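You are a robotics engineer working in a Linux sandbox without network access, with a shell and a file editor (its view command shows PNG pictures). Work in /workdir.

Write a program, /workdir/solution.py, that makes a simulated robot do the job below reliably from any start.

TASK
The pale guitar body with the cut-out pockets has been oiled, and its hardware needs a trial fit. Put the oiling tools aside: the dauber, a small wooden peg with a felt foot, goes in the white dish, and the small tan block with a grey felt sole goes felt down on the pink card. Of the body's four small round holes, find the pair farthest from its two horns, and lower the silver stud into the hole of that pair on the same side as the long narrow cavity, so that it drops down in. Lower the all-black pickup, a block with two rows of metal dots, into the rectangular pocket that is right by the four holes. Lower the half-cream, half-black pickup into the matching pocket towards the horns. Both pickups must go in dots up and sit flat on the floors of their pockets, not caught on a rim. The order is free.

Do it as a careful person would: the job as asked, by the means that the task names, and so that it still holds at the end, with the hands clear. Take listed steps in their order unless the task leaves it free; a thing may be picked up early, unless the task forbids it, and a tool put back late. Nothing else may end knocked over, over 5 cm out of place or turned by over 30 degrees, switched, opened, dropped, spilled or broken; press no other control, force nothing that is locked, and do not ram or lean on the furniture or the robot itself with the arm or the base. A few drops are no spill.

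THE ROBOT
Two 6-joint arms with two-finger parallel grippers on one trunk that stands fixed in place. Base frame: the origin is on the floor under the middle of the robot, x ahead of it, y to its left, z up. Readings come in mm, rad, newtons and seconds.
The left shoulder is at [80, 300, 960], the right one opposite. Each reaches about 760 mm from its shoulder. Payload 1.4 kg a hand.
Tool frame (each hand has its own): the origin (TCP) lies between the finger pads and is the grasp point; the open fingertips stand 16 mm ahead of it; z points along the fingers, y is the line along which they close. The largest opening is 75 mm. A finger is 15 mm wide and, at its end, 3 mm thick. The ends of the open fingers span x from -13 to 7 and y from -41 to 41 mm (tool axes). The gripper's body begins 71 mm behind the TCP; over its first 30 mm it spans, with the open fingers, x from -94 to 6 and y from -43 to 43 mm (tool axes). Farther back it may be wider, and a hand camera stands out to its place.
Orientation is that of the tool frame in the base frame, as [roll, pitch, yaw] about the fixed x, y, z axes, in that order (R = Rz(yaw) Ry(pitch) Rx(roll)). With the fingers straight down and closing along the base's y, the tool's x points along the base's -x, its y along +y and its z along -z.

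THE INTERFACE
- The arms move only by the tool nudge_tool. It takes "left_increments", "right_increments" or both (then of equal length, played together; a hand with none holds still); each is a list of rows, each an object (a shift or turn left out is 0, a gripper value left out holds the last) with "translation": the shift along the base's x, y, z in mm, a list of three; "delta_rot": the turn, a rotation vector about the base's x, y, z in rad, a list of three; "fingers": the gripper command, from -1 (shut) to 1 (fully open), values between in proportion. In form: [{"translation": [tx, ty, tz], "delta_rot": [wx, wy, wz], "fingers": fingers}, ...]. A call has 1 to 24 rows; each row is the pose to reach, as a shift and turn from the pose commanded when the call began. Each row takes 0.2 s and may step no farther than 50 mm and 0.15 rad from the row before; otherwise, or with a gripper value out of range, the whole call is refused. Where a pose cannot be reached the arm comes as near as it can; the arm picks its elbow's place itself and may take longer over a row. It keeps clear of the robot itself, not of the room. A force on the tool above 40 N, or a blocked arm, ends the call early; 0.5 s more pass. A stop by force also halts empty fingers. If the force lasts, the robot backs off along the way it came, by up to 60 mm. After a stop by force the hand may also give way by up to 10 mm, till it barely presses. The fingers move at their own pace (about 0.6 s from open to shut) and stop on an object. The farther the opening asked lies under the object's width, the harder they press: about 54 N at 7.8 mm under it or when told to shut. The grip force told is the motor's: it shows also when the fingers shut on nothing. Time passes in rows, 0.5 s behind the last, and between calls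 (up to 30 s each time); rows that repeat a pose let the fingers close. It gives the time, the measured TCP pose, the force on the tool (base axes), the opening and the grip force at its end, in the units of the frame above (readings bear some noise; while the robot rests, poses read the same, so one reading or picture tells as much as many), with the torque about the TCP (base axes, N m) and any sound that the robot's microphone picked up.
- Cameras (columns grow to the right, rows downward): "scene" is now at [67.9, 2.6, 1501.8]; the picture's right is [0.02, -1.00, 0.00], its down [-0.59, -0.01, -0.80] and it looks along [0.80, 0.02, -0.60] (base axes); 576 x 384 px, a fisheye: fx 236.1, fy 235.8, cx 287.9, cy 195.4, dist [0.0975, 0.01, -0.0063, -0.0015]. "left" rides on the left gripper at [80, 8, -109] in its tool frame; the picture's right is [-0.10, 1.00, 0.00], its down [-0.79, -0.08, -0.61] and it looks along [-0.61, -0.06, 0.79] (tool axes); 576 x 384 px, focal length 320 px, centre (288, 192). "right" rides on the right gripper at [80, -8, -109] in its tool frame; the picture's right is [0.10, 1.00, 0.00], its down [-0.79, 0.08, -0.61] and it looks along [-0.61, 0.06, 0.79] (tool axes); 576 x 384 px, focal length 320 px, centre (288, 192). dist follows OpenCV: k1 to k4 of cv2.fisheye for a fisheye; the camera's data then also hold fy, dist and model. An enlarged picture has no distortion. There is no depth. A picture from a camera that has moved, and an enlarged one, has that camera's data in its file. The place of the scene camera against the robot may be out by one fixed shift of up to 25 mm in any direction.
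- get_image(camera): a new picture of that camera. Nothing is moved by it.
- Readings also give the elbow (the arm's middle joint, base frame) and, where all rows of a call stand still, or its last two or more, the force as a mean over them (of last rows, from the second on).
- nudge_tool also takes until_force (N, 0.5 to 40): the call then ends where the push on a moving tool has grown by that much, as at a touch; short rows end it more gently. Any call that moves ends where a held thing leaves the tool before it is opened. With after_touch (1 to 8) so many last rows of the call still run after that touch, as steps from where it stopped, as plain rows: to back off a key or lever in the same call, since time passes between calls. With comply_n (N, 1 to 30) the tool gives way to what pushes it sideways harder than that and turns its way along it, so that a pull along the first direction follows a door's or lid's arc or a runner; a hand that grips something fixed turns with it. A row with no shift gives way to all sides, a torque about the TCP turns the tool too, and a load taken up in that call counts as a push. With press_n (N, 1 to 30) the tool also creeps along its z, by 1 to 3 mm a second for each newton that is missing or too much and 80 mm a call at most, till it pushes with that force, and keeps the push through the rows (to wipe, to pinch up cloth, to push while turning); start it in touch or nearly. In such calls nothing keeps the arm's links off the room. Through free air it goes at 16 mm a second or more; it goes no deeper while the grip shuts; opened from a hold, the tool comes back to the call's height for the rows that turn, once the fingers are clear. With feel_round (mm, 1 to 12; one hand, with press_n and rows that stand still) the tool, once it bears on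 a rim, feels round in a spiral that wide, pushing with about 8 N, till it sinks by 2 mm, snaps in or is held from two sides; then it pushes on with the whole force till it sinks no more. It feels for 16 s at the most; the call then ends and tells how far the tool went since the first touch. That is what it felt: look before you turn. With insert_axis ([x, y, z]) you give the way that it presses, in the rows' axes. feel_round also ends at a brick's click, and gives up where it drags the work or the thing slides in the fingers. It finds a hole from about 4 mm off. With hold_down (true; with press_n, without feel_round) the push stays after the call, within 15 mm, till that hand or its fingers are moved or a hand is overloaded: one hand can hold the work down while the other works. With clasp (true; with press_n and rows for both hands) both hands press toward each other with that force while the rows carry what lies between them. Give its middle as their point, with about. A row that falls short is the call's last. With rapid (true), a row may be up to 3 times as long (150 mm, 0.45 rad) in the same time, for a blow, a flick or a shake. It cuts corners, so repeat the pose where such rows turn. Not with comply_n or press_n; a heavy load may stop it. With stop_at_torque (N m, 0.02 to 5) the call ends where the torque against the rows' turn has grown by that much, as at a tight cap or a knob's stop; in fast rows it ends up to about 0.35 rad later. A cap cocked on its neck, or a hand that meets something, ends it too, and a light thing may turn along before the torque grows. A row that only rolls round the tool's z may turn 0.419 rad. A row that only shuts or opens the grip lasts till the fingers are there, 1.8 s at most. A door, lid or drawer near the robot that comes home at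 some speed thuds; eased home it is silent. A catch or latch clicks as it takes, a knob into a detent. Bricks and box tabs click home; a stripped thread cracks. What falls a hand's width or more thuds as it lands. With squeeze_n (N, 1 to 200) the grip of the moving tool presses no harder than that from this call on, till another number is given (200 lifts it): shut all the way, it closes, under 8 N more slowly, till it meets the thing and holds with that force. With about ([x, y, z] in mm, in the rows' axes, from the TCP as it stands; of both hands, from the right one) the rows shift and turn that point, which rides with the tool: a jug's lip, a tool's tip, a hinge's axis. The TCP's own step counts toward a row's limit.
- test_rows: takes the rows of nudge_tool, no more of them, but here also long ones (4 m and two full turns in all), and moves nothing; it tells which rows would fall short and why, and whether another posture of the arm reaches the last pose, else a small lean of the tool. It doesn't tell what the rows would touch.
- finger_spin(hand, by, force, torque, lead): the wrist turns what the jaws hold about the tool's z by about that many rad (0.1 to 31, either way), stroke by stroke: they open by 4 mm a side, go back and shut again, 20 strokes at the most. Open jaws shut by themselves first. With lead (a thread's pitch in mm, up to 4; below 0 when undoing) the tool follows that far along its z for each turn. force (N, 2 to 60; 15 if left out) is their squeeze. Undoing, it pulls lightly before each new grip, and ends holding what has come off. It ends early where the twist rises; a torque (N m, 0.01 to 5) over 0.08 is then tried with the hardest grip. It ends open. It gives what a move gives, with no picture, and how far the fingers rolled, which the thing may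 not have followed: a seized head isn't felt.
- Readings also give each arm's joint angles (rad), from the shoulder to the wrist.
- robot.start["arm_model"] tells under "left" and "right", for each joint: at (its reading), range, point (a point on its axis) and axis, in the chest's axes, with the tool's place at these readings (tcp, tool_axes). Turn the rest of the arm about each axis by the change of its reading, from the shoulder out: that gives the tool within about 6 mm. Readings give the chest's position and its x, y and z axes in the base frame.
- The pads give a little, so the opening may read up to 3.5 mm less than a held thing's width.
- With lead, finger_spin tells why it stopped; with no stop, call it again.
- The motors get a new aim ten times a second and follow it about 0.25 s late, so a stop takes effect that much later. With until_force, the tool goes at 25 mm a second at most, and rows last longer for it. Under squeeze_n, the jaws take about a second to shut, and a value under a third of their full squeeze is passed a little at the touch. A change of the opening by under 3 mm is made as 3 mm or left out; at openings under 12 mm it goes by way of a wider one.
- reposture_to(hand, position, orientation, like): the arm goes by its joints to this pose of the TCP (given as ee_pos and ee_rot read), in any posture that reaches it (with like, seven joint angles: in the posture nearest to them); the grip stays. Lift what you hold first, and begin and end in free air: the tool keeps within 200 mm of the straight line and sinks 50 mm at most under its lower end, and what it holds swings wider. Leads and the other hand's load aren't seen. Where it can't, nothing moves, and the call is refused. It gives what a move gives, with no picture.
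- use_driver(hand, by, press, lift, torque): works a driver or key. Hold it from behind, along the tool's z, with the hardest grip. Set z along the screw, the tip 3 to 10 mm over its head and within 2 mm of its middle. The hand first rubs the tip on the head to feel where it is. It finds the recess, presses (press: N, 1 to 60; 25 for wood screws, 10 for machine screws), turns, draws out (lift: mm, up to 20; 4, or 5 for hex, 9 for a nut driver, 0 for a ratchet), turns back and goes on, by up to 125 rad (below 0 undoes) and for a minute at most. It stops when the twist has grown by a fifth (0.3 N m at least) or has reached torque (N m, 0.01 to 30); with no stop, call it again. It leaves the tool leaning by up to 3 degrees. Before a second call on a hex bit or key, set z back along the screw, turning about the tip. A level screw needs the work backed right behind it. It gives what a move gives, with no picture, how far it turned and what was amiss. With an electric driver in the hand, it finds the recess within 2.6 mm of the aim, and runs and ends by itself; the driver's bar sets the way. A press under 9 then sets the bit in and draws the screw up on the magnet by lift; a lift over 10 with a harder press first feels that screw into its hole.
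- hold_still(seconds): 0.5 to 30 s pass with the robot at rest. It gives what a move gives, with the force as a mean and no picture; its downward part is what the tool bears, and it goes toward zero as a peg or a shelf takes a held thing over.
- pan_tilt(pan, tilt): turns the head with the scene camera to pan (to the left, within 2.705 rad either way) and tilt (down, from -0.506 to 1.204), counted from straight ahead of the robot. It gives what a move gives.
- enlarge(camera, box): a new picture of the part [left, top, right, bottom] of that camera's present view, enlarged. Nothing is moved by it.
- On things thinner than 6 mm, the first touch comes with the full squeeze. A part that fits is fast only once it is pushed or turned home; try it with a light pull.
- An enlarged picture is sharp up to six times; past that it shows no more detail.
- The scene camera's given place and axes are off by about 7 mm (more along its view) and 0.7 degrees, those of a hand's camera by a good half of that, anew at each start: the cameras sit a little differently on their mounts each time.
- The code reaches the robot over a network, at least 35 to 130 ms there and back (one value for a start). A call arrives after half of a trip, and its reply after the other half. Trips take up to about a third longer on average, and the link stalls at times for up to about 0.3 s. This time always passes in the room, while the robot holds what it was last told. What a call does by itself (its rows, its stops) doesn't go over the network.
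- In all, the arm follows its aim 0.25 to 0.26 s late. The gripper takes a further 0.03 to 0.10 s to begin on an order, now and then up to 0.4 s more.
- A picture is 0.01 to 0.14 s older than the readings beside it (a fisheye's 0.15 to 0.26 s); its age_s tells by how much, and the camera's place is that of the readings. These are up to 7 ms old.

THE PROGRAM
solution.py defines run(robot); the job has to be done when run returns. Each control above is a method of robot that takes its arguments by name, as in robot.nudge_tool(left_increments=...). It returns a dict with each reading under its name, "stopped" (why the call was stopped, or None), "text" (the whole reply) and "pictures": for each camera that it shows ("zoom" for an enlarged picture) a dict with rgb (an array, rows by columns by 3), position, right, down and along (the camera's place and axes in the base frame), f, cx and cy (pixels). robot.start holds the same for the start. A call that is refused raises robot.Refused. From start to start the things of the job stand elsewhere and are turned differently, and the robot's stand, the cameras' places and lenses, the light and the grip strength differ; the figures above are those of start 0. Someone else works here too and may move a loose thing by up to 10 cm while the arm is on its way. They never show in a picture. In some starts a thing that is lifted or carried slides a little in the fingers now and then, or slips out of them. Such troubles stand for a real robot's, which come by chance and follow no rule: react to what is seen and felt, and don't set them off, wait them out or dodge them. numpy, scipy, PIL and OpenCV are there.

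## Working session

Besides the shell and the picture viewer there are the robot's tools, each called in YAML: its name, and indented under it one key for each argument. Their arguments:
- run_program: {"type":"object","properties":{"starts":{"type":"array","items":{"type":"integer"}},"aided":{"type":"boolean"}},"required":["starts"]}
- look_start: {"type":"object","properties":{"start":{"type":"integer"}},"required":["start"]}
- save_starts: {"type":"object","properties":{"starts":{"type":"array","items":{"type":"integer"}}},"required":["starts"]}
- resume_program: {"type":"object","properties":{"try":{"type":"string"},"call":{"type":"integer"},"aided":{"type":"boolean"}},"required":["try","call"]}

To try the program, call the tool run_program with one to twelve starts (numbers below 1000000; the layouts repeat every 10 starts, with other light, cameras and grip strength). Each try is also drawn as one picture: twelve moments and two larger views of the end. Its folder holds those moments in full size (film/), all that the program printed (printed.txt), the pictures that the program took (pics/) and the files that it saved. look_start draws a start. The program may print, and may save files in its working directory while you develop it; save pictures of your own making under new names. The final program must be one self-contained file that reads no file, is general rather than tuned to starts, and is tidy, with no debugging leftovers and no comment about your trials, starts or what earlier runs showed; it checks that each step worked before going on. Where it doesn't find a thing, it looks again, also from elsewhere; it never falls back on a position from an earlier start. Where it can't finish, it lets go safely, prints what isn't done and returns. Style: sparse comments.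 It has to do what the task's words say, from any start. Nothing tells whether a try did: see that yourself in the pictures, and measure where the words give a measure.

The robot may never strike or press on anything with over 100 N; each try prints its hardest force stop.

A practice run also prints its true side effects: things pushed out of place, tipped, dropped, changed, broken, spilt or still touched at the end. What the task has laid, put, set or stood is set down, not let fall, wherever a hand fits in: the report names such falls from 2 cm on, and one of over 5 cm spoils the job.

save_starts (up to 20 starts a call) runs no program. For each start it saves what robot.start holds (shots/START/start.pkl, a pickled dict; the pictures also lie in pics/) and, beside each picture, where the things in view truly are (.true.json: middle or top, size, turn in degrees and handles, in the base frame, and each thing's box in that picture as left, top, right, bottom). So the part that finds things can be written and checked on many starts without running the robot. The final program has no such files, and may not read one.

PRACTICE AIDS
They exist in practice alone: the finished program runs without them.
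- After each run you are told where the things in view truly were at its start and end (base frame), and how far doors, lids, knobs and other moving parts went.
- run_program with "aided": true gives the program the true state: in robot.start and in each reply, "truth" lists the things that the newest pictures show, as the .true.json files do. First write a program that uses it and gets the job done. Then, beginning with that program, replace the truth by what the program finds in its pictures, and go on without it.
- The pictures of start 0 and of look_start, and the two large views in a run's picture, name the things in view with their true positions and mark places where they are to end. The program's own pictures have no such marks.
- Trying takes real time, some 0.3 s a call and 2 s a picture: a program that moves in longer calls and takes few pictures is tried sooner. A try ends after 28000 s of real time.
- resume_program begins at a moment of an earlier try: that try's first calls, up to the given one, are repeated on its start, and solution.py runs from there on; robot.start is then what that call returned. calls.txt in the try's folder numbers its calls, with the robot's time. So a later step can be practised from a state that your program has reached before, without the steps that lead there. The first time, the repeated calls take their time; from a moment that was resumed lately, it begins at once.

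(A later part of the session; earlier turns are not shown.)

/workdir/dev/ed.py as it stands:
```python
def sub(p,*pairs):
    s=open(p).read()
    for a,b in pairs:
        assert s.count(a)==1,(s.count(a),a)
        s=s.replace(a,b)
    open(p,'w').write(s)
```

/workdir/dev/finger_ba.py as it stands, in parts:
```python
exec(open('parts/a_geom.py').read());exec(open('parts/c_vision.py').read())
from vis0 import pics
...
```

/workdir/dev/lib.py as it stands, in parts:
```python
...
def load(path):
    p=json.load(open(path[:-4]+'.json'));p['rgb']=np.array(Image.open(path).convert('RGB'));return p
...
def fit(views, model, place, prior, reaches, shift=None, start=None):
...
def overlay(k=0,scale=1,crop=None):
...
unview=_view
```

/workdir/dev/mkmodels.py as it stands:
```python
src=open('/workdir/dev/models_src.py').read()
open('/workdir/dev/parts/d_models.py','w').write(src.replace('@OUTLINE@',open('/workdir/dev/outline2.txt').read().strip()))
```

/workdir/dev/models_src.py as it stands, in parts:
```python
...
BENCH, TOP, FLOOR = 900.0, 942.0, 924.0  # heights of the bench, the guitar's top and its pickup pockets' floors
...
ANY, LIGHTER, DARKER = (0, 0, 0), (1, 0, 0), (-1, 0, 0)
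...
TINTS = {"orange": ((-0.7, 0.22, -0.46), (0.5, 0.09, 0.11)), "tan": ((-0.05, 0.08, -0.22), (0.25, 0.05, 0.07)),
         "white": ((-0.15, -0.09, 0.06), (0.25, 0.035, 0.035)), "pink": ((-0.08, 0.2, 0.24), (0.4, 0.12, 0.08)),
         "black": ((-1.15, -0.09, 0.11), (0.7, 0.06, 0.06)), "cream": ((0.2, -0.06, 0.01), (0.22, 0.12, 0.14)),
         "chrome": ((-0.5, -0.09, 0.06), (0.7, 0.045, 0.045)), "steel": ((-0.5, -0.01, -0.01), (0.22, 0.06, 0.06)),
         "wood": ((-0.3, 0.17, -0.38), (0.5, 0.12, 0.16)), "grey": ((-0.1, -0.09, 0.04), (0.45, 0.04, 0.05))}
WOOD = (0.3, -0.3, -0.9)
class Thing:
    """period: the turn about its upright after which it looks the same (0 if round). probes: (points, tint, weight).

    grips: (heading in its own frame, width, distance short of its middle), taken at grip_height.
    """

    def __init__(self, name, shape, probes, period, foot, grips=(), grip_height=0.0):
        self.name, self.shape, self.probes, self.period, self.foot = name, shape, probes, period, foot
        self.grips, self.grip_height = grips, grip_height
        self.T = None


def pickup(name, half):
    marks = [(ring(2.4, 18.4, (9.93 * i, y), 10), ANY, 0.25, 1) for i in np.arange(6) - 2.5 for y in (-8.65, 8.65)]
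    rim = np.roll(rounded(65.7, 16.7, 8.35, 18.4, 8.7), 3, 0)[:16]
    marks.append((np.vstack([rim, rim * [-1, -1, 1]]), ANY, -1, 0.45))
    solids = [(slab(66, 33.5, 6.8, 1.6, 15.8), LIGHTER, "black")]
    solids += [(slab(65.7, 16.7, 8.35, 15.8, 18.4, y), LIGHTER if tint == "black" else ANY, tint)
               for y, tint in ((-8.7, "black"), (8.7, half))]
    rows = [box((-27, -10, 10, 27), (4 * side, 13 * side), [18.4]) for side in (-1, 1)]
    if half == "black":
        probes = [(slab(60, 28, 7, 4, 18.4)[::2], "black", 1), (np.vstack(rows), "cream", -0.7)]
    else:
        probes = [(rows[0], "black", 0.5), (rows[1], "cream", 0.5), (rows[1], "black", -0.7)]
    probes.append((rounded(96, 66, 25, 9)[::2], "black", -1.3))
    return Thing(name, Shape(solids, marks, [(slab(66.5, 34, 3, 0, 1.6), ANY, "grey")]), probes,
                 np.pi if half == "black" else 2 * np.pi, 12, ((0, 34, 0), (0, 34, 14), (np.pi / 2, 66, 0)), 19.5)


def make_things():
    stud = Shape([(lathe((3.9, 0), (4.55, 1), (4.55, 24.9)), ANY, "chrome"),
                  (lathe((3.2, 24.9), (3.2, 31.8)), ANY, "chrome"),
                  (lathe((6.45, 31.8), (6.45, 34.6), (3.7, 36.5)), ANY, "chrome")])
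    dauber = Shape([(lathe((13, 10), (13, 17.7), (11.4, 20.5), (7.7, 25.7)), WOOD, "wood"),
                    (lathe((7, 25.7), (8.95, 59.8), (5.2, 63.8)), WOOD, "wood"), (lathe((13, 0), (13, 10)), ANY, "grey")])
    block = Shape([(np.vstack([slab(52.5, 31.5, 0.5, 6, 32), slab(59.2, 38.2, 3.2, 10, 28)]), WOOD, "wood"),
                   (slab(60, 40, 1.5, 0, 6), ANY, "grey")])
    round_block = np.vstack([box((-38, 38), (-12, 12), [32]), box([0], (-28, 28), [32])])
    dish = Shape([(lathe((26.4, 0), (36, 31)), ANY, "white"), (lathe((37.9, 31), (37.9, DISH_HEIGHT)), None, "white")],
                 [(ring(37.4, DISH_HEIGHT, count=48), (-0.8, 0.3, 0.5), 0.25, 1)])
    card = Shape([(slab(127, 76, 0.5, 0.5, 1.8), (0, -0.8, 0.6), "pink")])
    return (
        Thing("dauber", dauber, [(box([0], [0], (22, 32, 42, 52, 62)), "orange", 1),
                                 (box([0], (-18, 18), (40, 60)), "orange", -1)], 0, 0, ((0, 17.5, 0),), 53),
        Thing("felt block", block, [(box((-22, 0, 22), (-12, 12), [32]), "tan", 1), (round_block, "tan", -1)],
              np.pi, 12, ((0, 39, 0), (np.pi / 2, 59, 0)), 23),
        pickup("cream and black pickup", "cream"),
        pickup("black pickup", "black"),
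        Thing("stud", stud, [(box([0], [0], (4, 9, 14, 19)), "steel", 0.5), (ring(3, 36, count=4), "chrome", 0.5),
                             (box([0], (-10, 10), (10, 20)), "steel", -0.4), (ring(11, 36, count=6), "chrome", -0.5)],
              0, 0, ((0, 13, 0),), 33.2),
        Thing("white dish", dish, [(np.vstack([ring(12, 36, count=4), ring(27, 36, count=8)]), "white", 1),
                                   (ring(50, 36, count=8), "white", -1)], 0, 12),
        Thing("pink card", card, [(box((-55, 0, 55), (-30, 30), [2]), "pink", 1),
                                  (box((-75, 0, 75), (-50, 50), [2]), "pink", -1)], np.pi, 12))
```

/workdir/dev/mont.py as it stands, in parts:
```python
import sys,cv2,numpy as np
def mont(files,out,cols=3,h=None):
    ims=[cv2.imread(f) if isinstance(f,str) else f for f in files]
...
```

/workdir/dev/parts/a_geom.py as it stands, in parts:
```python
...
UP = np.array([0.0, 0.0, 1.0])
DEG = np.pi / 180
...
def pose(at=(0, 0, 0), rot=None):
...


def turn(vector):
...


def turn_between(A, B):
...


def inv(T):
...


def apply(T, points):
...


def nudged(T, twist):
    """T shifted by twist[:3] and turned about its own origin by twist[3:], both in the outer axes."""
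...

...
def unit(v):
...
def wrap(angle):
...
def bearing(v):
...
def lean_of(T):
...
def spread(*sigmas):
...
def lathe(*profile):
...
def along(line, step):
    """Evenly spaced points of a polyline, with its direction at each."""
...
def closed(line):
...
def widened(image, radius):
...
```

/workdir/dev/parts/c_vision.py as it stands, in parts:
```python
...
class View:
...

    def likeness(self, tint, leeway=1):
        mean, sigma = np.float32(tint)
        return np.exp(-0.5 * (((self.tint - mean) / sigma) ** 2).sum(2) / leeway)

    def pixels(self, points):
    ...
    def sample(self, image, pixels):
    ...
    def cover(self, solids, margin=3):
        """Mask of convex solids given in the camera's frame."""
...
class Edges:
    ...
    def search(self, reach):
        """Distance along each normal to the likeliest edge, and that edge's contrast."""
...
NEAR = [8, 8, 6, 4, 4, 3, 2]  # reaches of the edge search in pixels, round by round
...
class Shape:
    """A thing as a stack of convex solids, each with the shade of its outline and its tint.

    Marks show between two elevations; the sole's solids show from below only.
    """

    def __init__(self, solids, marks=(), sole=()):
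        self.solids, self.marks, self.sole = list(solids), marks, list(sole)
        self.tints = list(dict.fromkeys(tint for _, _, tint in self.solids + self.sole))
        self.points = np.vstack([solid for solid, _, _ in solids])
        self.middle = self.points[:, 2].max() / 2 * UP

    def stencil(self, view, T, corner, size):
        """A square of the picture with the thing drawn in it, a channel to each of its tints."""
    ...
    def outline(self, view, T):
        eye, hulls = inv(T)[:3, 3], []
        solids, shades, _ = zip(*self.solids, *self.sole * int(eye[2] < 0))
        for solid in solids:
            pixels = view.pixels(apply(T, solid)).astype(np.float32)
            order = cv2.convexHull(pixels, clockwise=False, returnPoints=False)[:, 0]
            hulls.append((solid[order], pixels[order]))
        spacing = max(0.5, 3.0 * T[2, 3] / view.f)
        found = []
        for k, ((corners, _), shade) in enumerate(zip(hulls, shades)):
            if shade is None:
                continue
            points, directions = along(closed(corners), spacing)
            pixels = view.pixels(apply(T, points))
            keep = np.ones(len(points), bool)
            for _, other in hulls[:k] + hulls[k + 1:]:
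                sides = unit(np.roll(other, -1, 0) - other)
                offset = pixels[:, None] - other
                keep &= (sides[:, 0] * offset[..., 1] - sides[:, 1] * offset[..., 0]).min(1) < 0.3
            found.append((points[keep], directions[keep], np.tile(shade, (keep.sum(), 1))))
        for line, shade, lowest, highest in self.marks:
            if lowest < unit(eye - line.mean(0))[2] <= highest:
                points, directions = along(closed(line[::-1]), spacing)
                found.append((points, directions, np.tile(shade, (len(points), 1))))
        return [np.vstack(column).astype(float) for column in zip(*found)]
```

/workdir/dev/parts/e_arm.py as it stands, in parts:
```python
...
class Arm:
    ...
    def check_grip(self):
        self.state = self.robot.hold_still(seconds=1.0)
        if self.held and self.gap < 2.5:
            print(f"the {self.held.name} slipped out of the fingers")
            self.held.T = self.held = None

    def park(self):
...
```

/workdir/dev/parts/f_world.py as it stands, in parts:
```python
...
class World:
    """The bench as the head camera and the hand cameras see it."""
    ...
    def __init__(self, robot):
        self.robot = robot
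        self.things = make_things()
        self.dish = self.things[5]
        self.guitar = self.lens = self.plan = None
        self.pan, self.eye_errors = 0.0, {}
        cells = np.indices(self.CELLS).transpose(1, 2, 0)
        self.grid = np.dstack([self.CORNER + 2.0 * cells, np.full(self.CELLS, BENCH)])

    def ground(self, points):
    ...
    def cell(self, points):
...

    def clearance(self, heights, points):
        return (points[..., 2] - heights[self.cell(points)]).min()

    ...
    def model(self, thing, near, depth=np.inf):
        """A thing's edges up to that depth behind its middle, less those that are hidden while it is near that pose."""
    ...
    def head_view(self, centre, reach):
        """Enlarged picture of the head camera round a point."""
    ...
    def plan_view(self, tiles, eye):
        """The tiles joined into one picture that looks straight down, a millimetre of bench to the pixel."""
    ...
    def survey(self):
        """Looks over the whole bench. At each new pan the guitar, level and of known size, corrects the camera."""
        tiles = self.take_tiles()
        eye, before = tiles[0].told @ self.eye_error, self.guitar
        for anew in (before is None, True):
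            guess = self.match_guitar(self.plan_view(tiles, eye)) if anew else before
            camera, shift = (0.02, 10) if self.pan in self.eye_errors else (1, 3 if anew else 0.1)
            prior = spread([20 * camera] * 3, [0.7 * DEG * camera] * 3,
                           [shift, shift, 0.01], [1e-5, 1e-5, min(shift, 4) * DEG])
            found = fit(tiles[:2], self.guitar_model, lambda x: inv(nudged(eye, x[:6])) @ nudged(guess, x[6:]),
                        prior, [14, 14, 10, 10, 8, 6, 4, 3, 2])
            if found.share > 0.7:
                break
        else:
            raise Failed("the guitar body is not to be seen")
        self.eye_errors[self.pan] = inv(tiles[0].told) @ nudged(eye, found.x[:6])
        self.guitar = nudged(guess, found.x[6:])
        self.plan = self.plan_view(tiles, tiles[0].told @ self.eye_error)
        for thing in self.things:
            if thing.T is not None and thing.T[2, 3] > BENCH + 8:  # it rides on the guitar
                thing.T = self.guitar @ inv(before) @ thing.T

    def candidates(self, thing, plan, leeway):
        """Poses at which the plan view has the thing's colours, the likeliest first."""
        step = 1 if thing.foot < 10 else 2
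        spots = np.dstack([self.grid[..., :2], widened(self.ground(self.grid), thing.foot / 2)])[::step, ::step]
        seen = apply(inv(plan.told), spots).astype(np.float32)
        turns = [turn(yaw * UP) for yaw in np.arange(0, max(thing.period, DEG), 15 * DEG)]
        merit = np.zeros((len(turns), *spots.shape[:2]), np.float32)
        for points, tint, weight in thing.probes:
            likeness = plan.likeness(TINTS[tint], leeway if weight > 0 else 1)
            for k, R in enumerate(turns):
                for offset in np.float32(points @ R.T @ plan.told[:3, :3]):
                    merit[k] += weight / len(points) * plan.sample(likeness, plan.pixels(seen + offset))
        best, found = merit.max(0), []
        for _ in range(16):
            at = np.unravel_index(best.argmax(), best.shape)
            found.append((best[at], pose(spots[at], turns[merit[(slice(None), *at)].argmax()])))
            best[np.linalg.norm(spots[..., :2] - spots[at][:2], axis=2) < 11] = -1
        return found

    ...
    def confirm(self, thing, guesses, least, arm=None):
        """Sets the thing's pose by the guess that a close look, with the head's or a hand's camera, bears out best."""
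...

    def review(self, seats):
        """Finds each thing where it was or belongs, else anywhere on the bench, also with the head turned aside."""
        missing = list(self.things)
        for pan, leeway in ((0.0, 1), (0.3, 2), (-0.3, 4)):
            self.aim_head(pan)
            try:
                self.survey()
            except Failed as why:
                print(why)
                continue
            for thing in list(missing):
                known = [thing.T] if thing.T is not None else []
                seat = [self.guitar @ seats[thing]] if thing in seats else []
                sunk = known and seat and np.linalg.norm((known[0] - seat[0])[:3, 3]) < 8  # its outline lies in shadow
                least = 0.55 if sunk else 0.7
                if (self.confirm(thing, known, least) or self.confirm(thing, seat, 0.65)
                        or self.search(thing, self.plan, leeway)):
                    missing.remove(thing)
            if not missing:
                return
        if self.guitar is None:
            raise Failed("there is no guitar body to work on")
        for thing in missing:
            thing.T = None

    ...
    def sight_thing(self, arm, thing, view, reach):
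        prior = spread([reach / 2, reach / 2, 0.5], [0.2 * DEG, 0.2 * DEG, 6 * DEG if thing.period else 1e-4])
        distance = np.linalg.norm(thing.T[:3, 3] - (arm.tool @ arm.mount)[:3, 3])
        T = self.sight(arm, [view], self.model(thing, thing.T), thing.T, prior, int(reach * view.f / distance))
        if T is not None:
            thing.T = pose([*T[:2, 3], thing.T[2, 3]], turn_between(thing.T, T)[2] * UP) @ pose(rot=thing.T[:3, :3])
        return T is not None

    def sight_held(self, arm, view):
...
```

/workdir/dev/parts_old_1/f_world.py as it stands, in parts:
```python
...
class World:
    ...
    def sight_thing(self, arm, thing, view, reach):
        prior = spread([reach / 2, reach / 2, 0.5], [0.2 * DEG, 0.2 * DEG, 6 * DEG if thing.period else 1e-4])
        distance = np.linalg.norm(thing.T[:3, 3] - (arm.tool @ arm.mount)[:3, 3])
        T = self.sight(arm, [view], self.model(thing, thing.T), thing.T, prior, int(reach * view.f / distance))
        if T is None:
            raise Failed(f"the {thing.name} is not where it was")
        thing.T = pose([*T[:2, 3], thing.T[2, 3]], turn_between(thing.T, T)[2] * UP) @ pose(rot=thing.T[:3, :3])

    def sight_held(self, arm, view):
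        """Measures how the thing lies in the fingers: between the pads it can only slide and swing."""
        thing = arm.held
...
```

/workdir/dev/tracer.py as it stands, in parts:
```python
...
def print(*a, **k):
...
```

```bash
cd /workdir/dev; cat > fall0.py <<'E'
from lib import *
import time
def attitudes(thing):
    spins=np.arange(0,max(min(thing.period,np.pi),DEG),45*DEG) if thing.period<4 else np.arange(0,360,45)*DEG
    out=[]
    for lean in np.arange(0,181,22.5):
        for spin in (spins if 0<lean<180 else [0]):
            for yaw in np.arange(0,360,15):
                out.append(Rotation.from_euler("ZXZ",[yaw*DEG,lean*DEG,spin]).as_matrix())
    return out
def evidence(w,thing,first):
    plan=w.plan
    same=np.exp(-0.5*(((plan.tint-first)/np.float32([0.2,0.05,0.05]))**2).sum(2))
    L=np.dstack([plan.likeness(TINTS[t],1.5) for t in thing.shape.tints])
    return np.float32(L*1.5-0.5*L.sum(2,keepdims=True)-0.1-0.3*same[...,None]),same
def rests(w,thing,T,eye,heights):
    ray=eye[:3,3]-apply(T,thing.shape.middle);ray/=ray[2]
    skin=apply(T,np.vstack([along(closed(s),4)[0] for s,_,_ in thing.shape.solids]))
    rises=np.arange(BENCH-2,TOP+40)-skin[:,2].min()
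    free=np.array([w.clearance(heights,skin+r*ray) for r in rises])>-0.5
    return [pose(r*ray)@T for r in rises[1:][free[1:]&~free[:-1]]]
def hypotheses(w,thing,maps,at,n=24):
    plan=w.plan;eye=inv(plan.told);size=120
    corner=(plan.pixels(apply(eye,at))-size/2).round()
    x0,y0=(corner-30).astype(int)
    patch=np.pad(maps,((100,100),(100,100),(0,0)))[y0+100:y0+100+size+60,x0+100:x0+100+size+60]
    out=[]
    for R in attitudes(thing):
        T=pose(at,R)@pose(-thing.shape.middle)
        st=thing.shape.stencil(plan,eye@T,corner,size)
        m=cv2.matchTemplate(patch,st,cv2.TM_CCORR);k=np.unravel_index(m.argmax(),m.shape)
        out.append((m.max(),pose(np.r_[(np.array(k)-30)*(plan.told[2,3]-at[2])/plan.f,0])@T))
    out.sort(key=lambda e:-e[0]);keep=[]
    for m,T in out:
        if all(not alike(thing,T,U) for _,U in keep): keep.append((m,T))
        if len(keep)==n: break
    return keep
def alike(thing,A,B,tol=20*DEG):
    if A[:3,2]@B[:3,2]<np.cos(tol): return False
    if not thing.period: return True
    c=A[:3,0]@B[:3,0]
    return (abs(c) if thing.period<4 else c)>np.cos(tol)
def colour(w,thing,maps,T):
    plan=w.plan;eye=inv(plan.told);size=120
    corner=(plan.pixels(apply(eye@T,thing.shape.middle))-size/2).round();x0,y0=corner.astype(int)
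    patch=maps[y0:y0+size,x0:x0+size]
    st=thing.shape.stencil(plan,eye@T,corner,size)
    return (st*patch).sum() if st.shape==patch.shape else 0
def polish(w,thing,T,view,eye,heights):
    mid=pose(thing.shape.middle)
    for k in range(2):
        M=T@mid
        ray=unit(eye[:3,3]-M[:3,3]);P=spread([3]*3,[10*DEG]*3);P[:3,:3]=9*np.eye(3)+(40 if k==0 else -7)*np.outer(ray,ray)
        if not thing.period: P[3:,3:]-=0.999*(10*DEG)**2*np.outer(M[:3,2],M[:3,2])
        f=fit([view],w.model(thing,T),lambda x:inv(eye)@nudged(M,x)@inv(mid),P,[12,12,8,8,6,4,3] if k==0 else [4,3,2])
        T=nudged(M,f.x)@inv(mid)
        if k==0: T=min(rests(w,thing,T,eye,heights),key=lambda U:abs(U[2,3]-T[2,3]),default=T)
    return T,f
def setup(d):
    w=World(None);w.guitar,w.eye_errors[0.0]=d["guitar"],d["eye_error"];T={t.name:t for t in w.things}
    for n,x in d['things'].items(): T[n].T=x
    th=T[d['name']];th.T=None
    w.plan=unview(d['plan']);w.plan.tint=np.float32(d['tint'])
    return w,th
def one(f):
    cv2.setNumThreads(1);t0=time.time()
    d=pickle.load(open(f,'rb'));w,th=setup(d);view=unview(d['close']);eye=view.told@w.eye_error
    maps,same=evidence(w,th,np.float32(d['before']))
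    dens=cv2.GaussianBlur(w.plan.likeness(TINTS[th.shape.tints[0]],1.5)*(1-same),(0,0),8)
    y,x=np.unravel_index(dens.argmax(),dens.shape)
    at=np.r_[w.CORNER+[y,x],BENCH];at+=(w.plan.told[:3,3]-at)*20/w.plan.f
    true=np.array(d['true']['centre'])+np.r_[d['off'],0]
    heights=-widened(-w.heights(0),2)
    res=[]
    H=hypotheses(w,th,maps,at);t1=time.time()
    for m,T in H:
        for U in rests(w,th,T,eye,heights):
            U,f_=polish(w,th,U,view,eye,heights)
            res.append(dict(m=m,T=U,share=f_.share,hits=f_.hits,merit=f_.merit,col=colour(w,th,maps,U),err=np.linalg.norm(apply(U,th.shape.middle)-true),lean=lean_of(U)/DEG))
    return dict(f=f,name=th.name,tilt=d['true']['tilt'],peak=np.linalg.norm((at-true)[:2]),res=res,t=(t1-t0,time.time()-t1))
if __name__=='__main__':
    import multiprocessing as mp
    R=mp.Pool(2).map(one,sorted(glob.glob('drops/*.pkl')),1);pickle.dump(R,open('fall0.pkl','wb'))
    for k,r in enumerate(R):
        top=max(x['m'] for x in r['res']) if r['res'] else 1
        for x in r['res']: x['rate']=x['share']+0.5*x['col']/max(top,1)
        S=sorted(r['res'],key=lambda x:-x['rate'])
        good=[x for x in S if x['err']<7 and abs(x['lean']-r['tilt'])<10];bad=[x for x in S if not(x['err']<7 and abs(x['lean']-r['tilt'])<10)]
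        s=lambda x:'sh %.2f h %3d col %4.0f err %4.1f lean %3.0f'%(x['share'],x['hits'],x['col'],x['err'],x['lean'])
        print('%2d'%k,r['name'][:6].ljust(6),'%3d'%r['tilt'],'pk %3.0f'%r['peak'],'OK ' if good and S[0] is good[0] else 'NO ',s(good[0]) if good else ' '*41,'|',s(bad[0]) if bad else '','%.0f+%.0fs'%r['t'])
E
time python3 fall0.py
```

```text
 0 dauber   0 pk  53 OK  sh 0.86 h 136 col  696 err  1.5 lean   1 | sh 0.75 h 104 col  585 err  3.6 lean  15 1+1s
 1 felt b   0 pk  23 OK  sh 0.88 h 155 col 1818 err  1.5 lean   1 | sh 0.63 h 114 col 1744 err 15.5 lean  15 3+1s
 2 black   90 pk   3 OK  sh 0.88 h 355 col  917 err  5.4 lean  89 | sh 0.77 h 410 col  901 err 25.2 lean  90 3+2s
 3 stud     0 pk  60 NO  sh 0.85 h  75 col  276 err  0.8 lean   6 | sh 0.90 h  80 col  273 err 15.1 lean  77 1+1s
 4 dauber  96 pk   9 OK  sh 0.90 h 108 col 1019 err  1.3 lean  95 | sh 0.58 h  84 col 1001 err 10.1 lean 107 1+2s
 5 felt b  90 pk  10 OK  sh 0.98 h 189 col 2316 err  0.4 lean  91 | sh 0.92 h 162 col 2314 err  5.0 lean  70 3+1s
 6 cream    0 pk   8 OK  sh 0.97 h 295 col 1340 err  1.6 lean   0 | sh 0.55 h 255 col  895 err 23.1 lean  24 8+2s
 7 black   90 pk   3 NO  sh 0.47 h 162 col  941 err  2.7 lean  85 | sh 0.73 h 315 col  714 err 16.9 lean  78 3+3s
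 8 stud    86 pk   7 OK  sh 0.81 h  79 col  317 err  1.8 lean  93 | sh 0.81 h  74 col  308 err 14.4 lean  40 1+1s
 9 dauber   0 pk  48 OK  sh 0.91 h 118 col  789 err  2.1 lean   1 | sh 0.76 h  96 col  768 err  2.8 lean  13 1+2s
10 felt b   0 pk  11 NO  sh 0.67 h 124 col 1939 err  3.3 lean   1 | sh 0.80 h 129 col 1898 err 11.5 lean  40 3+1s
11 black    0 pk   9 OK  sh 0.78 h 231 col 1308 err  3.6 lean   1 | sh 0.61 h 188 col 1290 err 31.5 lean  90 3+2s
12 stud    86 pk   3 NO                                            | sh 0.73 h  44 col  151 err  8.9 lean  92 1+1s
13 dauber  96 pk   8 OK  sh 0.83 h 108 col  974 err  1.7 lean  95 | sh 0.63 h 100 col  992 err 38.5 lean  99 1+2s
14 felt b 180 pk  26 OK  sh 0.95 h 184 col 2405 err  2.7 lean 179 | sh 0.70 h 136 col 2440 err  7.6 lean 172 3+1s
15 cream    0 pk  20 OK  sh 0.96 h 296 col  516 err  2.4 lean   0 | sh 0.32 h 112 col  492 err 21.2 lean  26 8+2s
16 stud     0 pk 622 NO                                            | sh 0.00 h   0 col  357 err 622.4 lean  45 1+1s
17 dauber   0 pk   6 OK  sh 0.88 h 133 col  956 err  1.1 lean   1 | sh 0.51 h  87 col  933 err 45.8 lean   3 1+2s
18 felt b   0 pk  10 OK  sh 0.93 h 183 col 1927 err  1.2 lean   4 | sh 0.87 h 151 col 1920 err  9.6 lean  34 3+1s
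19 black  180 pk  23 OK  sh 0.73 h 244 col 1548 err  4.8 lean 179 | sh 0.52 h 178 col 1404 err 15.1 lean 164 3+2s
20 stud     0 pk  23 OK  sh 0.92 h  76 col  189 err  1.5 lean   3 | sh 0.90 h  78 col  187 err 16.3 lean  84 1+1s
21 dauber   0 pk   8 OK  sh 0.95 h 101 col 1067 err  2.2 lean   1 | sh 0.80 h 119 col 1067 err 18.8 lean   1 1+2s
22 felt b   0 pk   9 OK  sh 0.90 h 176 col 1861 err  4.0 lean   1 | sh 0.70 h 133 col 1887 err  6.4 lean  18 3+1s
23 cream    0 pk  35 OK  sh 0.88 h 269 col 1946 err  2.9 lean   1 | sh 0.80 h 217 col 1911 err 22.1 lean   1 8+3s
24 black    0 pk   8 OK  sh 0.83 h 210 col 1540 err  4.4 lean   1 | sh 0.65 h 156 col 1512 err  1.5 lean  10 3+4s
25 stud    83 pk  34 NO  sh 0.83 h  60 col  347 err  2.4 lean  77 | sh 0.87 h  67 col  345 err  3.2 lean  23 1+1s
26 dauber  60 pk  15 OK  sh 0.70 h 114 col 1372 err  1.6 lean  63 | sh 0.60 h  99 col 1361 err  4.2 lean  49 1+1s
27 cream    0 pk  20 OK  sh 0.96 h 271 col 1345 err  3.1 lean   1 | sh 0.51 h 143 col 1030 err  7.1 lean  15 8+2s
28 black  180 pk  25 OK  sh 0.72 h 238 col 1388 err  3.7 lean 178 | sh 0.54 h 185 col 1156 err 11.8 lean 164 3+2s
29 dauber   0 pk  50 OK  sh 0.81 h 129 col  633 err  1.2 lean   1 | sh 0.61 h  83 col  568 err  5.7 lean  11 1+2s
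30 felt b 154 pk  34 OK  sh 0.79 h 144 col 2436 err  2.3 lean 156 | sh 0.61 h 114 col 2331 err  5.3 lean 166 3+1s
31 black   90 pk  18 OK  sh 0.70 h 192 col  409 err  2.9 lean  90 | sh 0.59 h 171 col  477 err 10.7 lean  44 3+2s
32 stud    48 pk   5 NO                                            | sh 0.91 h  69 col  169 err 15.0 lean 106 1+1s
real	1m12.141s
user	2m13.151s
sys	0m1.356s
```

```bash
cd /workdir/dev; python3 - <<'E'
from ed import sub
sub('parts/c_vision.py',
('''            for _, other in hulls[:k] + hulls[k + 1:]:
''','''            foremost = eye[2] < 0 and k == len(hulls) - 1
            for _, other in [] if foremost else hulls[:k] + hulls[k + 1:]:
'''))
sub('models_src.py',('ANY, -1, 0.45','ANY, -0.12, 0.45'))
sub('fall0.py',("P,[12,12,8,8,6,4,3] if k==0 else [4,3,2])","P,[10,10,8,8,6,4,3] if k==0 else [6,4,3,2],(8,2) if k==0 else None)"))
E
python3 mkmodels.py; time python3 fall0.py | grep -v stud
```

```text
 0 dauber   0 pk  53 OK  sh 0.86 h 136 col  696 err  1.6 lean   1 | sh 0.78 h 109 col  585 err  3.7 lean  14 1+1s
 1 felt b   0 pk  23 OK  sh 0.89 h 157 col 1818 err  1.5 lean   1 | sh 0.66 h 118 col 1692 err  5.9 lean  11 4+2s
 2 black   90 pk   3 OK  sh 0.87 h 365 col  918 err  5.9 lean  89 | sh 0.88 h 323 col  893 err 23.0 lean  90 3+3s
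 4 dauber  96 pk   9 NO  sh 0.56 h  73 col  931 err  3.8 lean  93 | sh 0.65 h 101 col 1023 err  7.7 lean 105 1+2s
 5 felt b  90 pk  10 OK  sh 0.98 h 188 col 2318 err  0.4 lean  91 | sh 0.91 h 161 col 2314 err  5.0 lean  70 4+1s
 6 cream    0 pk   8 OK  sh 0.97 h 294 col 1340 err  1.6 lean   0 | sh 0.56 h 176 col  958 err 20.0 lean  21 8+2s
 7 black   90 pk   3 NO  sh 0.41 h 139 col  893 err  6.0 lean  84 | sh 0.59 h 150 col  908 err 22.4 lean  85 3+4s
 9 dauber   0 pk  48 OK  sh 0.92 h 119 col  788 err  2.1 lean   1 | sh 0.75 h  94 col  768 err  2.8 lean  13 1+3s
10 felt b   0 pk  11 NO  sh 0.69 h 127 col 1941 err  3.4 lean   1 | sh 0.79 h 128 col 1897 err 11.1 lean  40 3+1s
11 black    0 pk   9 NO  sh 0.54 h 165 col 1272 err  2.8 lean   5 | sh 0.63 h 196 col 1287 err 31.3 lean  90 3+3s
13 dauber  96 pk   8 OK  sh 0.70 h 110 col  975 err  1.5 lean  95 | sh 0.67 h 125 col  978 err 38.1 lean 100 1+3s
14 felt b 180 pk  26 OK  sh 0.90 h 235 col 2470 err  2.6 lean 179 | sh 0.65 h 171 col 2465 err  6.3 lean 170 3+2s
15 cream    0 pk  20 OK  sh 0.96 h 296 col  516 err  2.4 lean   0 | sh 0.59 h 181 col  291 err  1.7 lean  11 8+2s
17 dauber   0 pk   6 OK  sh 0.87 h 132 col  956 err  1.1 lean   1 | sh 0.68 h  97 col  799 err  3.9 lean  14 1+3s
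18 felt b   0 pk  10 OK  sh 0.93 h 183 col 1929 err  1.2 lean   5 | sh 0.87 h 159 col 1969 err  6.1 lean  16 3+2s
19 black  180 pk  23 OK  sh 0.99 h 233 col 1546 err  5.8 lean 178 | sh 0.68 h 178 col 1499 err  9.0 lean 172 3+2s
21 dauber   0 pk   8 OK  sh 0.95 h 101 col 1067 err  2.2 lean   1 | sh 0.79 h 118 col 1066 err 18.8 lean   1 1+2s
22 felt b   0 pk   9 OK  sh 0.91 h 177 col 1861 err  4.1 lean   1 | sh 0.75 h 141 col 1886 err  6.0 lean  17 3+1s
23 cream    0 pk  35 OK  sh 0.88 h 269 col 1946 err  2.9 lean   1 | sh 0.80 h 216 col 1911 err 22.1 lean   1 8+4s
24 black    0 pk   8 OK  sh 0.80 h 195 col 1541 err  3.8 lean   0 | sh 0.65 h 155 col 1512 err  1.7 lean  10 3+4s
26 dauber  60 pk  15 OK  sh 0.69 h 112 col 1380 err  1.5 lean  62 | sh 0.63 h 104 col 1357 err  4.2 lean  49 1+2s
27 cream    0 pk  20 OK  sh 0.96 h 271 col 1345 err  3.1 lean   1 | sh 0.48 h 139 col 1065 err 17.7 lean  19 8+2s
28 black  180 pk  25 OK  sh 0.88 h 223 col 1416 err  3.9 lean 179 | sh 0.67 h 174 col 1284 err  9.0 lean 171 3+2s
29 dauber   0 pk  50 OK  sh 0.81 h 129 col  640 err  1.2 lean   1 | sh 0.61 h  84 col  531 err  4.1 lean  15 1+3s
30 felt b 154 pk  34 OK  sh 0.76 h 157 col 2443 err  1.3 lean 162 | sh 0.47 h 123 col 2059 err  9.4 lean 179 3+2s
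31 black   90 pk  18 OK  sh 0.94 h 189 col  413 err  3.3 lean  91 | sh 0.45 h 221 col  509 err  9.6 lean  41 3+2s
real	1m23.045s
user	2m32.859s
sys	0m1.604s
```

```bash
cd /workdir/dev; sed -i 's/,(8,2) if k==0 else None)/)/' fall0.py; time python3 fall0.py | grep -v stud | grep NO; cat > t40.py <<'E'
from fall0 import *
import sys
R=pickle.load(open('fall0.pkl','rb'));ims=[]
for k in map(int,sys.argv[1:]):
    r=R[k];d=pickle.load(open(r['f'],'rb'));w,th=setup(d);view=unview(d['close']);eye=view.told@w.eye_error
    top=max(x['m'] for x in r['res'])
    S=sorted(r['res'],key=lambda x:-(x['share']+0.5*x['col']/top))
    g=lambda x:x['err']<7 and abs(x['lean']-r['tilt'])<10
    for x in [x for x in S if g(x)][:1]+[x for x in S if not g(x)][:1]:
        LAST[:]=[[view],w.model(th,x['T']),inv(eye)@x['T'],None,None]
        im=overlay(0,2,True);im=cv2.resize(im,None,fx=380/max(im.shape),fy=380/max(im.shape),interpolation=cv2.INTER_AREA)
        cv2.putText(im,'%d sh %.2f lean %.0f'%(k,x['share'],x['lean']),(2,12),0,.45,(255,0,0));ims.append(im)
        print(k,apply(x['T'],th.shape.middle)-np.r_[d['off'],0]-d['true']['centre'])
mont(ims,'v.png',4)
E
python3 t40.py 2 7 10 11
```

```text
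 7 black   90 pk   3 NO  sh 0.50 h 209 col  943 err  2.8 lean  84 | sh 0.63 h 159 col  912 err 22.1 lean  85 3+3s
10 felt b   0 pk  11 NO  sh 0.69 h 127 col 1941 err  3.4 lean   1 | sh 0.80 h 129 col 1897 err 11.1 lean  40 3+1s
2 [-4.87 -0.95  2.59]
2 [-17.9   -6.25  16.31]
7 [-1.83  1.24  1.8 ]
7 [-13.67  -4.82  16.71]
10 [3.07 1.28 0.69]
10 [-3.75 -2.49 10.19]
11 [ 3.05  1.23 -1.53]
11 [-19.58  -8.08  23.3 ]
real	1m14.537s
user	2m18.105s
sys	0m1.315s
```

View /workdir/dev/v.png

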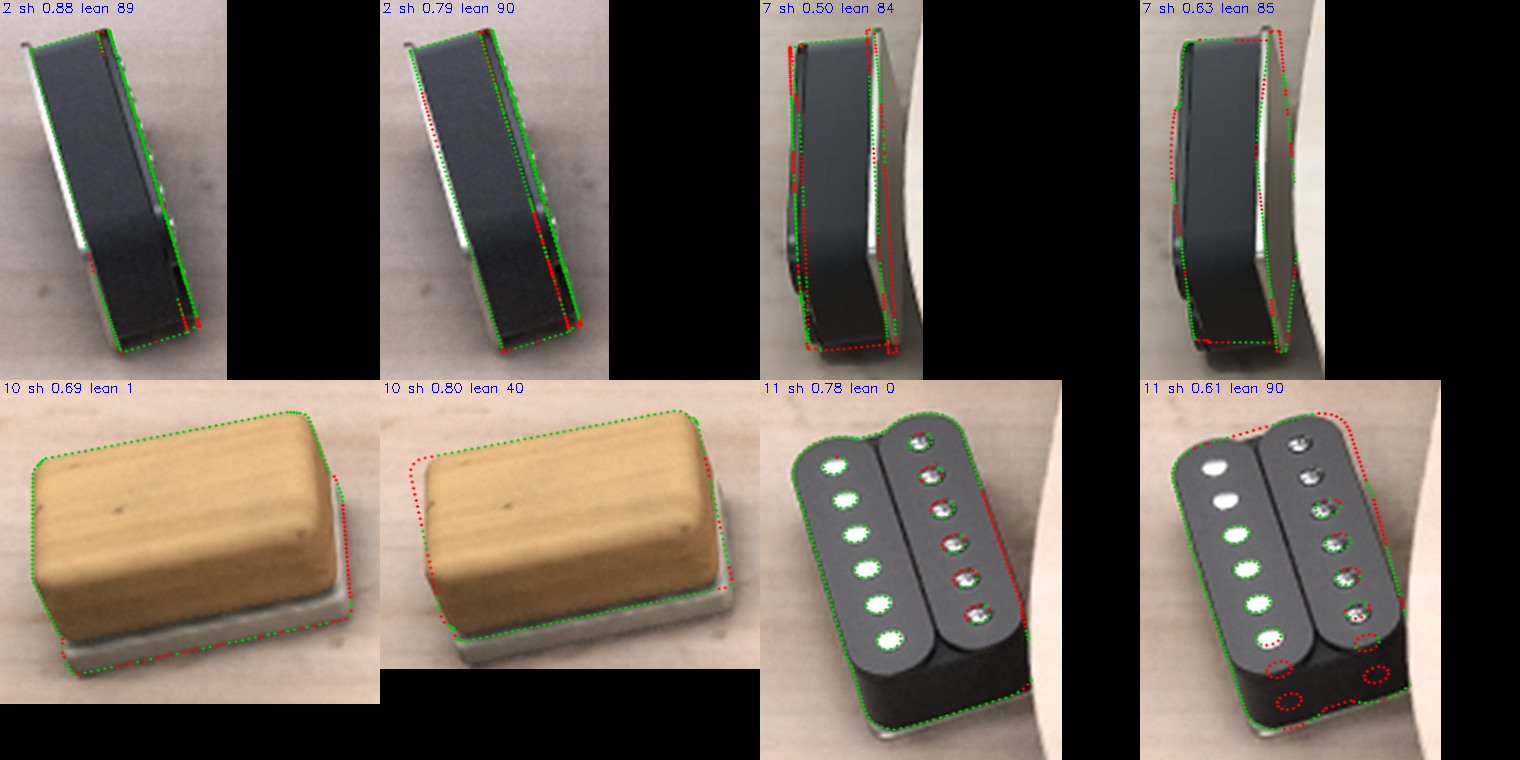

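```bash
cd /workdir/dev; python3 - <<'E'
from ed import sub
sub('models_src.py',
('''    grips: (heading in its own frame, width, distance short of its middle), taken at grip_height.
''','''    grips: (heading in its own frame, width, distance short of its middle), taken at grip_height.
    astray: it has fallen, so that it may lie any way up and on anything.
'''),
('''        self.T = None
''','''        self.T, self.astray = None, False

    def attitudes(self):
        spins = np.arange(0, max(self.period, DEG), 45 * DEG)
        return [turn(yaw * DEG * UP) @ turn([lean * DEG, 0, 0]) @ turn(spin * UP)
                for lean in np.linspace(0, 180, 9) for spin in (spins if lean % 180 else [0])
                for yaw in range(0, 360, 15)]

    def alike(self, A, B):
        """Whether the thing looks much the same in two attitudes."""
        between = inv(A) @ B
        spin = wrap(bearing(between[:, 0]) * 2 * np.pi / self.period) * self.period / (2 * np.pi) if self.period else 0
        return max(lean_of(between), abs(spin)) < 20 * DEG
'''),
('''                    (lathe((7, 25.7), (8.95, 59.8), (5.2, 63.8)), WOOD, "wood"), (lathe((13, 0), (13, 10)), ANY, "grey")])
''','''                    (lathe((7, 25.7), (8.95, 59.8), (5.2, 63.8)), WOOD, "wood"),
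                    (lathe((13, 0), (13, 10)), ANY, "grey")])
'''),
('''    stud = Shape([(lathe((3.9, 0), (4.55, 1), (4.55, 24.9)), ANY, "chrome"),
                  (lathe((3.2, 24.9), (3.2, 31.8)), ANY, "chrome"),
                  (lathe((6.45, 31.8), (6.45, 34.6), (3.7, 36.5)), ANY, "chrome")])
''','''    stud = Shape([(lathe((6.45, 31.8), (6.45, 34.6), (3.7, 36.5)), ANY, "chrome"),
                  (lathe((3.2, 24.9), (3.2, 31.8)), ANY, "chrome"),
                  (lathe((3.9, 0), (4.55, 1), (4.55, 24.9)), ANY, "chrome")])
'''))
sub('parts/c_vision.py',
('''    """A thing as a stack of convex solids, each with the shade of its outline and its tint.

    Marks show between two elevations; the sole's solids show from below only.
''','''    """A thing as a stack of convex solids, the lowest last, each with the shade of its outline and its tint.

    Marks show between two elevations; the sole's solids show from below only.
'''),
('''        self.middle = self.points[:, 2].max() / 2 * UP
''','''        self.skin = np.vstack([along(closed(solid), 4)[0] for solid, _, _ in solids])
        self.middle = self.points[:, 2].max() / 2 * UP
'''))
sub('parts/e_arm.py',
('''            self.held.T = self.held = None
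''','''            self.held.astray = True
            self.held.T = self.held = None
'''))
sub('parts/f_world.py',
('self.guitar = self.lens = self.plan = None','self.guitar = self.lens = self.plan = self.first_plan = None'),
('''    def clearance(self, heights, points):''','''    def taken(self, heights):
        """Map of where the bench is not bare."""
        tint = self.plan.sample(self.plan.tint, self.plan.pixels(apply(inv(self.plan.told), self.grid)))
        return np.uint8((np.abs(tint) > [0.45, 0.06, 0.08]).any(2) | (heights > BENCH + 1))

    def clearance(self, heights, points):'''),
('''        self.plan = self.plan_view(tiles, tiles[0].told @ self.eye_error)
''','''        self.plan = self.plan_view(tiles, tiles[0].told @ self.eye_error)
        self.first_plan = self.first_plan or self.plan
'''),
('''    def review(self, seats):''','''    def evidence(self, thing):
        """How far each pixel of the plan view speaks for each of the thing's tints, and where new ones gather."""
        plan = self.plan
        same = plan.likeness((self.first_plan.tint, (0.2, 0.05, 0.05)))
        tints = np.dstack([plan.likeness(TINTS[tint], 1.5) for tint in thing.shape.tints])
        known = plan.cover([apply(inv(plan.told) @ one.T, one.shape.points) for one in self.things
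                            if one.T is not None and one.grips and one is not thing])
        news, spots = cv2.GaussianBlur(tints[..., 0] * (1 - same) * (1 - known), (0, 0), 8), []
        least = 0.4 * news.max()
        while news.max() > least and len(spots) < 3:
            row, column = np.unravel_index(news.argmax(), news.shape)
            cv2.circle(news, (int(column), int(row)), 45, 0, -1)
            spot = np.r_[self.CORNER + (row, column), BENCH]
            spots.append(spot + (plan.told[:3, 3] - spot) * 20 / plan.f)
        return 1.5 * tints - 0.5 * tints.sum(2, keepdims=True) - 0.3 * same[..., None] - 0.1, spots

    def overlap(self, thing, T, evidence, reach=0):
        """How much of the evidence the thing covers at best within reach of T, and its pose then."""
        plan, seen = self.plan, inv(self.plan.told) @ T
        middle = plan.pixels(apply(seen, thing.shape.middle)).round()
        patch = np.dstack([cv2.getRectSubPix(channel, (121 + 2 * reach,) * 2, middle.tolist())
                           for channel in np.moveaxis(evidence, 2, 0)])
        merit = cv2.matchTemplate(patch, thing.shape.stencil(plan, seen, middle - 60, 121), cv2.TM_CCORR)
        shift = np.array(np.unravel_index(merit.argmax(), merit.shape)) - reach
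        return merit.max(), pose(np.r_[shift * seen[2, 3] / plan.f, 0]) @ T

    def rests(self, thing, T, heights):
        """The poses on the head camera's line of sight through T at which the thing comes to lie on something."""
        ray = self.plan.told[:3, 3] - apply(T, thing.shape.middle)
        skin = apply(T, thing.shape.skin)
        shifts = np.outer(np.arange(BENCH - 2, TOP + 40) - skin[:, 2].min(), ray / ray[2])
        free = np.array([self.clearance(heights, skin + shift) > -0.5 for shift in shifts])
        return [pose(shift) @ T for shift in shifts[1:][free[1:] & ~free[:-1]]]

    def refine_fallen(self, thing, T, view, heights):
        """The thing's pose near T in any attitude, and the share of its edges that the view shows there."""
        eye, middle = view.told @ self.eye_error, pose(thing.shape.middle)
        ray = unit(eye[:3, 3] - T[:3, 3])
        for depth, reaches in ((7, [12, 12] + NEAR[:-1]), (1.5, NEAR[4:])):
            prior = spread([3] * 3, [10 * DEG] * 3) + (depth ** 2 - 9) * np.outer(*[np.r_[ray, 0, 0, 0]] * 2)
            found = fit([view], self.model(thing, T), lambda x: inv(eye) @ nudged(T @ middle, x) @ inv(middle),
                        prior, reaches)
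            T = nudged(T @ middle, found.x) @ inv(middle)
            T = min(self.rests(thing, T, heights), key=lambda rest: abs(rest[2, 3] - T[2, 3]), default=T)
        return T, found.share * (found.hits > 40)

    def search_fallen(self, thing):
        """Looks for the thing in every attitude where its colour has newly turned up."""
        evidence, spots = self.evidence(thing)
        heights = -widened(-self.heights(0, but=thing), 2)
        views = [(self.head_view(thing.T[:3, 3], 110), [thing.T])] if thing.T is not None else []
        for spot in spots:
            matches = [self.overlap(thing, pose(spot, R) @ pose(-thing.shape.middle), evidence, 30)
                       for R in thing.attitudes()]
            guesses = []
            for _, T in sorted(matches, key=lambda match: -match[0]):
                if len(guesses) < 24 and not any(thing.alike(T, other) for other in guesses):
                    guesses.append(T)
            views.append((self.head_view(spot, 110), guesses))
        rated = []
        for view, guesses in views:
            for T in (rest for guess in guesses for rest in self.rests(thing, guess, heights)):
                T, share = self.refine_fallen(thing, T, view, heights)
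                under = heights[self.cell(apply(T, thing.shape.middle))]
                steady = abs(np.sin(2 * lean_of(T))) < 0.28 and apply(T, thing.shape.points)[:, 2].min() < under + 3
                rated.append((share + 0.2 * steady, self.overlap(thing, T, evidence)[0], T))
        most = max([1] + [covered for _, covered, _ in rated])
        rating, _, T = max(rated, key=lambda entry: entry[0] + 0.5 * entry[1] / most, default=(0, 0, None))
        if rating > 0.65:
            level = self.ground(apply(T, thing.shape.skin / 2)).max()
            thing.astray = lean_of(T) > 8 * DEG or abs(T[2, 3] - level) > 4
            if thing.astray:
                thing.T = T
            elif not self.confirm(thing, [pose([*T[:2, 3], level], bearing(T[:, 0]) * UP)], 0.55):
                thing.T, thing.astray = T, True
        return thing.T is not None

    def review(self, seats):'''),
('''                if (self.confirm(thing, known, least) or self.confirm(thing, seat, 0.65)
                        or self.search(thing, self.plan, leeway)):
                    missing.remove(thing)
''','''                if (self.confirm(thing, known, least) or self.confirm(thing, seat, 0.65)
                        or self.search(thing, self.plan, leeway)):
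                    missing.remove(thing)
'''),
('''        distance = np.linalg.norm(thing.T[:3, 3] - (arm''','''        if thing.astray:
            prior = spread([reach / 2] * 3, [reach / 2 * DEG] * 3)
        distance = np.linalg.norm(thing.T[:3, 3] - (arm'''),
('''        if T is not None:
            thing.T = pose([*T[:2, 3], thing.T[2, 3]], turn_between(thing.T, T)[2] * UP) @ pose(rot=thing.T[:3, :3])
        return T is not None
''','''        if T is None:
            return False
        level = pose([*T[:2, 3], thing.T[2, 3]], turn_between(thing.T, T)[2] * UP) @ pose(rot=thing.T[:3, :3])
        thing.T = T if thing.astray else level
        return True
'''))
E
python3 mkmodels.py; cat > t41.py <<'E'
from lib import *
import time,multiprocessing as mp
F=sorted(glob.glob('drops/*.pkl'))
def setup(k):
    d=pickle.load(open(F[k],'rb'))
    w=World(None);w.guitar,w.eye_errors[0.0]=d["guitar"],d["eye_error"];T={t.name:t for t in w.things}
    for n,x in d['things'].items(): T[n].T=x
    th=T[d['name']];th.T=None;th.astray=True
    w.plan=unview(d['plan']);w.plan.tint=np.float32(d['tint'])
    w.first_plan=unview(d['plan']);w.first_plan.tint=np.float32(pickle.load(open(F[k][:-5]+'0.pkl','rb'))['before'])
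    view=unview(d['close']);w.head_view=lambda c,r:view
    return d,w,th
def one(k):
    cv2.setNumThreads(1);t0=time.time();d,w,th=setup(k)
    w.search(th,w.plan,1);up=th.T
    true=np.array(d['true']['centre'])+np.r_[d['off'],0]
    s=lambda T:'none'.ljust(17) if T is None else 'err %4.1f lean %3.0f'%(np.linalg.norm(apply(T,th.shape.middle)-true),lean_of(T)/DEG)
    t1=time.time();w.search_fallen(th)
    return th.T,th.astray,'%2d %s %3d | %s | %s %d %.0fs'%(k,th.name[:6].ljust(6),d['true']['tilt'],s(up),s(th.T),th.astray,time.time()-t1)
if __name__=='__main__':
    R=mp.Pool(2).map(one,range(len(F)),1);pickle.dump(R,open('t41.pkl','wb'))
    for r in R: print(r[2])
E
time python3 t41.py
```

```text
multiprocessing.pool.RemoteTraceback: 
"""
Traceback (most recent call last):
  File "/workdir/dev/t41.py", line 18, in one
    t1=time.time();w.search_fallen(th)
                   ~~~~~~~~~~~~~~~^^^^
  File "/workdir/dev/parts/f_world.py", line 258, in search_fallen
    evidence, spots = self.evidence(thing)
                      ~~~~~~~~~~~~~^^^^^^^
  File "/workdir/dev/parts/f_world.py", line 213, in evidence
    same = plan.likeness((self.first_plan.tint, (0.2, 0.05, 0.05)))
  File "/workdir/dev/parts/c_vision.py", line 30, in likeness
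    mean, sigma = np.float32(tint)
                  ~~~~~~~~~~^^^^^^
ValueError: setting an array element with a sequence. The requested array has an inhomogeneous shape after 1 dimensions. The detected shape was (2,) + inhomogeneous part.
"""

The above exception was the direct cause of the following exception:

Traceback (most recent call last):
  File "/workdir/dev/t41.py", line 21, in <module>
    R=mp.Pool(2).map(one,range(len(F)),1);pickle.dump(R,open('t41.pkl','wb'))
ValueError: setting an array element with a sequence. The requested array has an inhomogeneous shape after 1 dimensions. The detected shape was (2,) + inhomogeneous part.

real	0m47.789s
user	1m26.685s
sys	0m1.522s
```

```bash
cd /workdir/dev; python3 - <<'E'
from ed import sub
sub('parts/c_vision.py',
('''    def likeness(self, tint, leeway=1):
        mean, sigma = np.float32(tint)
        return np.exp(-0.5 * (((self.tint - mean) / sigma) ** 2).sum(2) / leeway)
''','''    def likeness(self, tint, sigma, leeway=1):
        return np.exp(-0.5 * (((self.tint - np.float32(tint)) / np.float32(sigma)) ** 2).sum(2) / leeway)
'''))
sub('parts/f_world.py',
('plan.likeness(TINTS[tint], leeway','plan.likeness(*TINTS[tint], leeway'),
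('plan.likeness((self.first_plan.tint, (0.2, 0.05, 0.05)))','plan.likeness(self.first_plan.tint, (0.2, 0.05, 0.05))'),
('plan.likeness(TINTS[tint], 1.5)','plan.likeness(*TINTS[tint], 1.5)'),
('''                if (self.confirm(thing, known, least) or self.confirm(thing, seat, 0.65)
                        or self.search(thing, self.plan, leeway)):
                    missing.remove(thing)
''','''                if not self.confirm(thing, known, least) and not self.confirm(thing, seat, 0.65):
                    self.search(thing, self.plan, leeway)
                    if thing.astray:
                        self.search_fallen(thing)
                if thing.T is not None:
                    missing.remove(thing)
'''),
('''                thing.T, thing.astray = T, True
        return thing.T is not None
''','''                thing.T, thing.astray = T, True
'''))
E
time python3 t41.py 2>&1 | tail -40
```

```text
 0 dauber   0 | err  1.1 lean   0 | err  1.5 lean   0 0 8s
 1 felt b   0 | err  1.8 lean   0 | err  1.8 lean   0 0 15s
 2 black   90 | none              | err  6.1 lean  89 1 24s
 3 stud     0 | err  0.6 lean   0 | err  1.9 lean   0 0 5s
 4 dauber  96 | none              | err  3.4 lean 100 1 5s
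 5 felt b  90 | err  4.0 lean   0 | err  0.8 lean  91 1 15s
 6 cream    0 | err  1.2 lean   0 | err  1.2 lean   0 0 52s
 7 black   90 | none              | err  2.8 lean  85 1 21s
 8 stud    86 | none              | err  1.0 lean  86 1 4s
 9 dauber   0 | err 20.2 lean   0 | err  1.7 lean   0 0 8s
10 felt b   0 | err  4.2 lean   0 | err  4.2 lean   0 0 21s
11 black    0 | err  2.7 lean   0 | err  2.7 lean   0 0 26s
12 stud    86 | none              | none              1 4s
13 dauber  96 | none              | err  1.1 lean  98 1 5s
14 felt b 180 | none              | err  3.0 lean 179 1 8s
15 cream    0 | err  1.3 lean   0 | err  1.3 lean   0 0 64s
16 stud     0 | err  0.9 lean   0 | err  8.1 lean   2 1 4s
17 dauber   0 | err  1.0 lean   0 | err  1.0 lean   0 0 9s
18 felt b   0 | err  1.5 lean   0 | err  1.5 lean   0 0 24s
19 black  180 | none              | err  6.1 lean 175 1 23s
20 stud     0 | err  1.0 lean   0 | err  1.0 lean   0 0 4s
21 dauber   0 | err  1.9 lean   0 | err  1.9 lean   0 0 8s
22 felt b   0 | err  4.2 lean   0 | err  4.1 lean   0 0 21s
23 cream    0 | err  1.7 lean   0 | err  1.7 lean   0 0 64s
24 black    0 | err  3.3 lean   0 | err  3.4 lean   0 0 26s
25 stud    83 | none              | err  1.1 lean  81 1 5s
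26 dauber  60 | none              | err  1.8 lean  62 1 7s
27 cream    0 | err  3.4 lean   0 | err  3.4 lean   0 0 38s
28 black  180 | none              | err  4.6 lean 179 1 23s
29 dauber   0 | err  1.1 lean   0 | err  1.1 lean   0 0 10s
30 felt b 154 | none              | err  1.4 lean 162 1 21s
31 black   90 | none              | err  3.0 lean  91 1 23s
32 stud    48 | none              | none              1 6s
real	5m46.451s
user	10m54.818s
sys	0m1.561s
```

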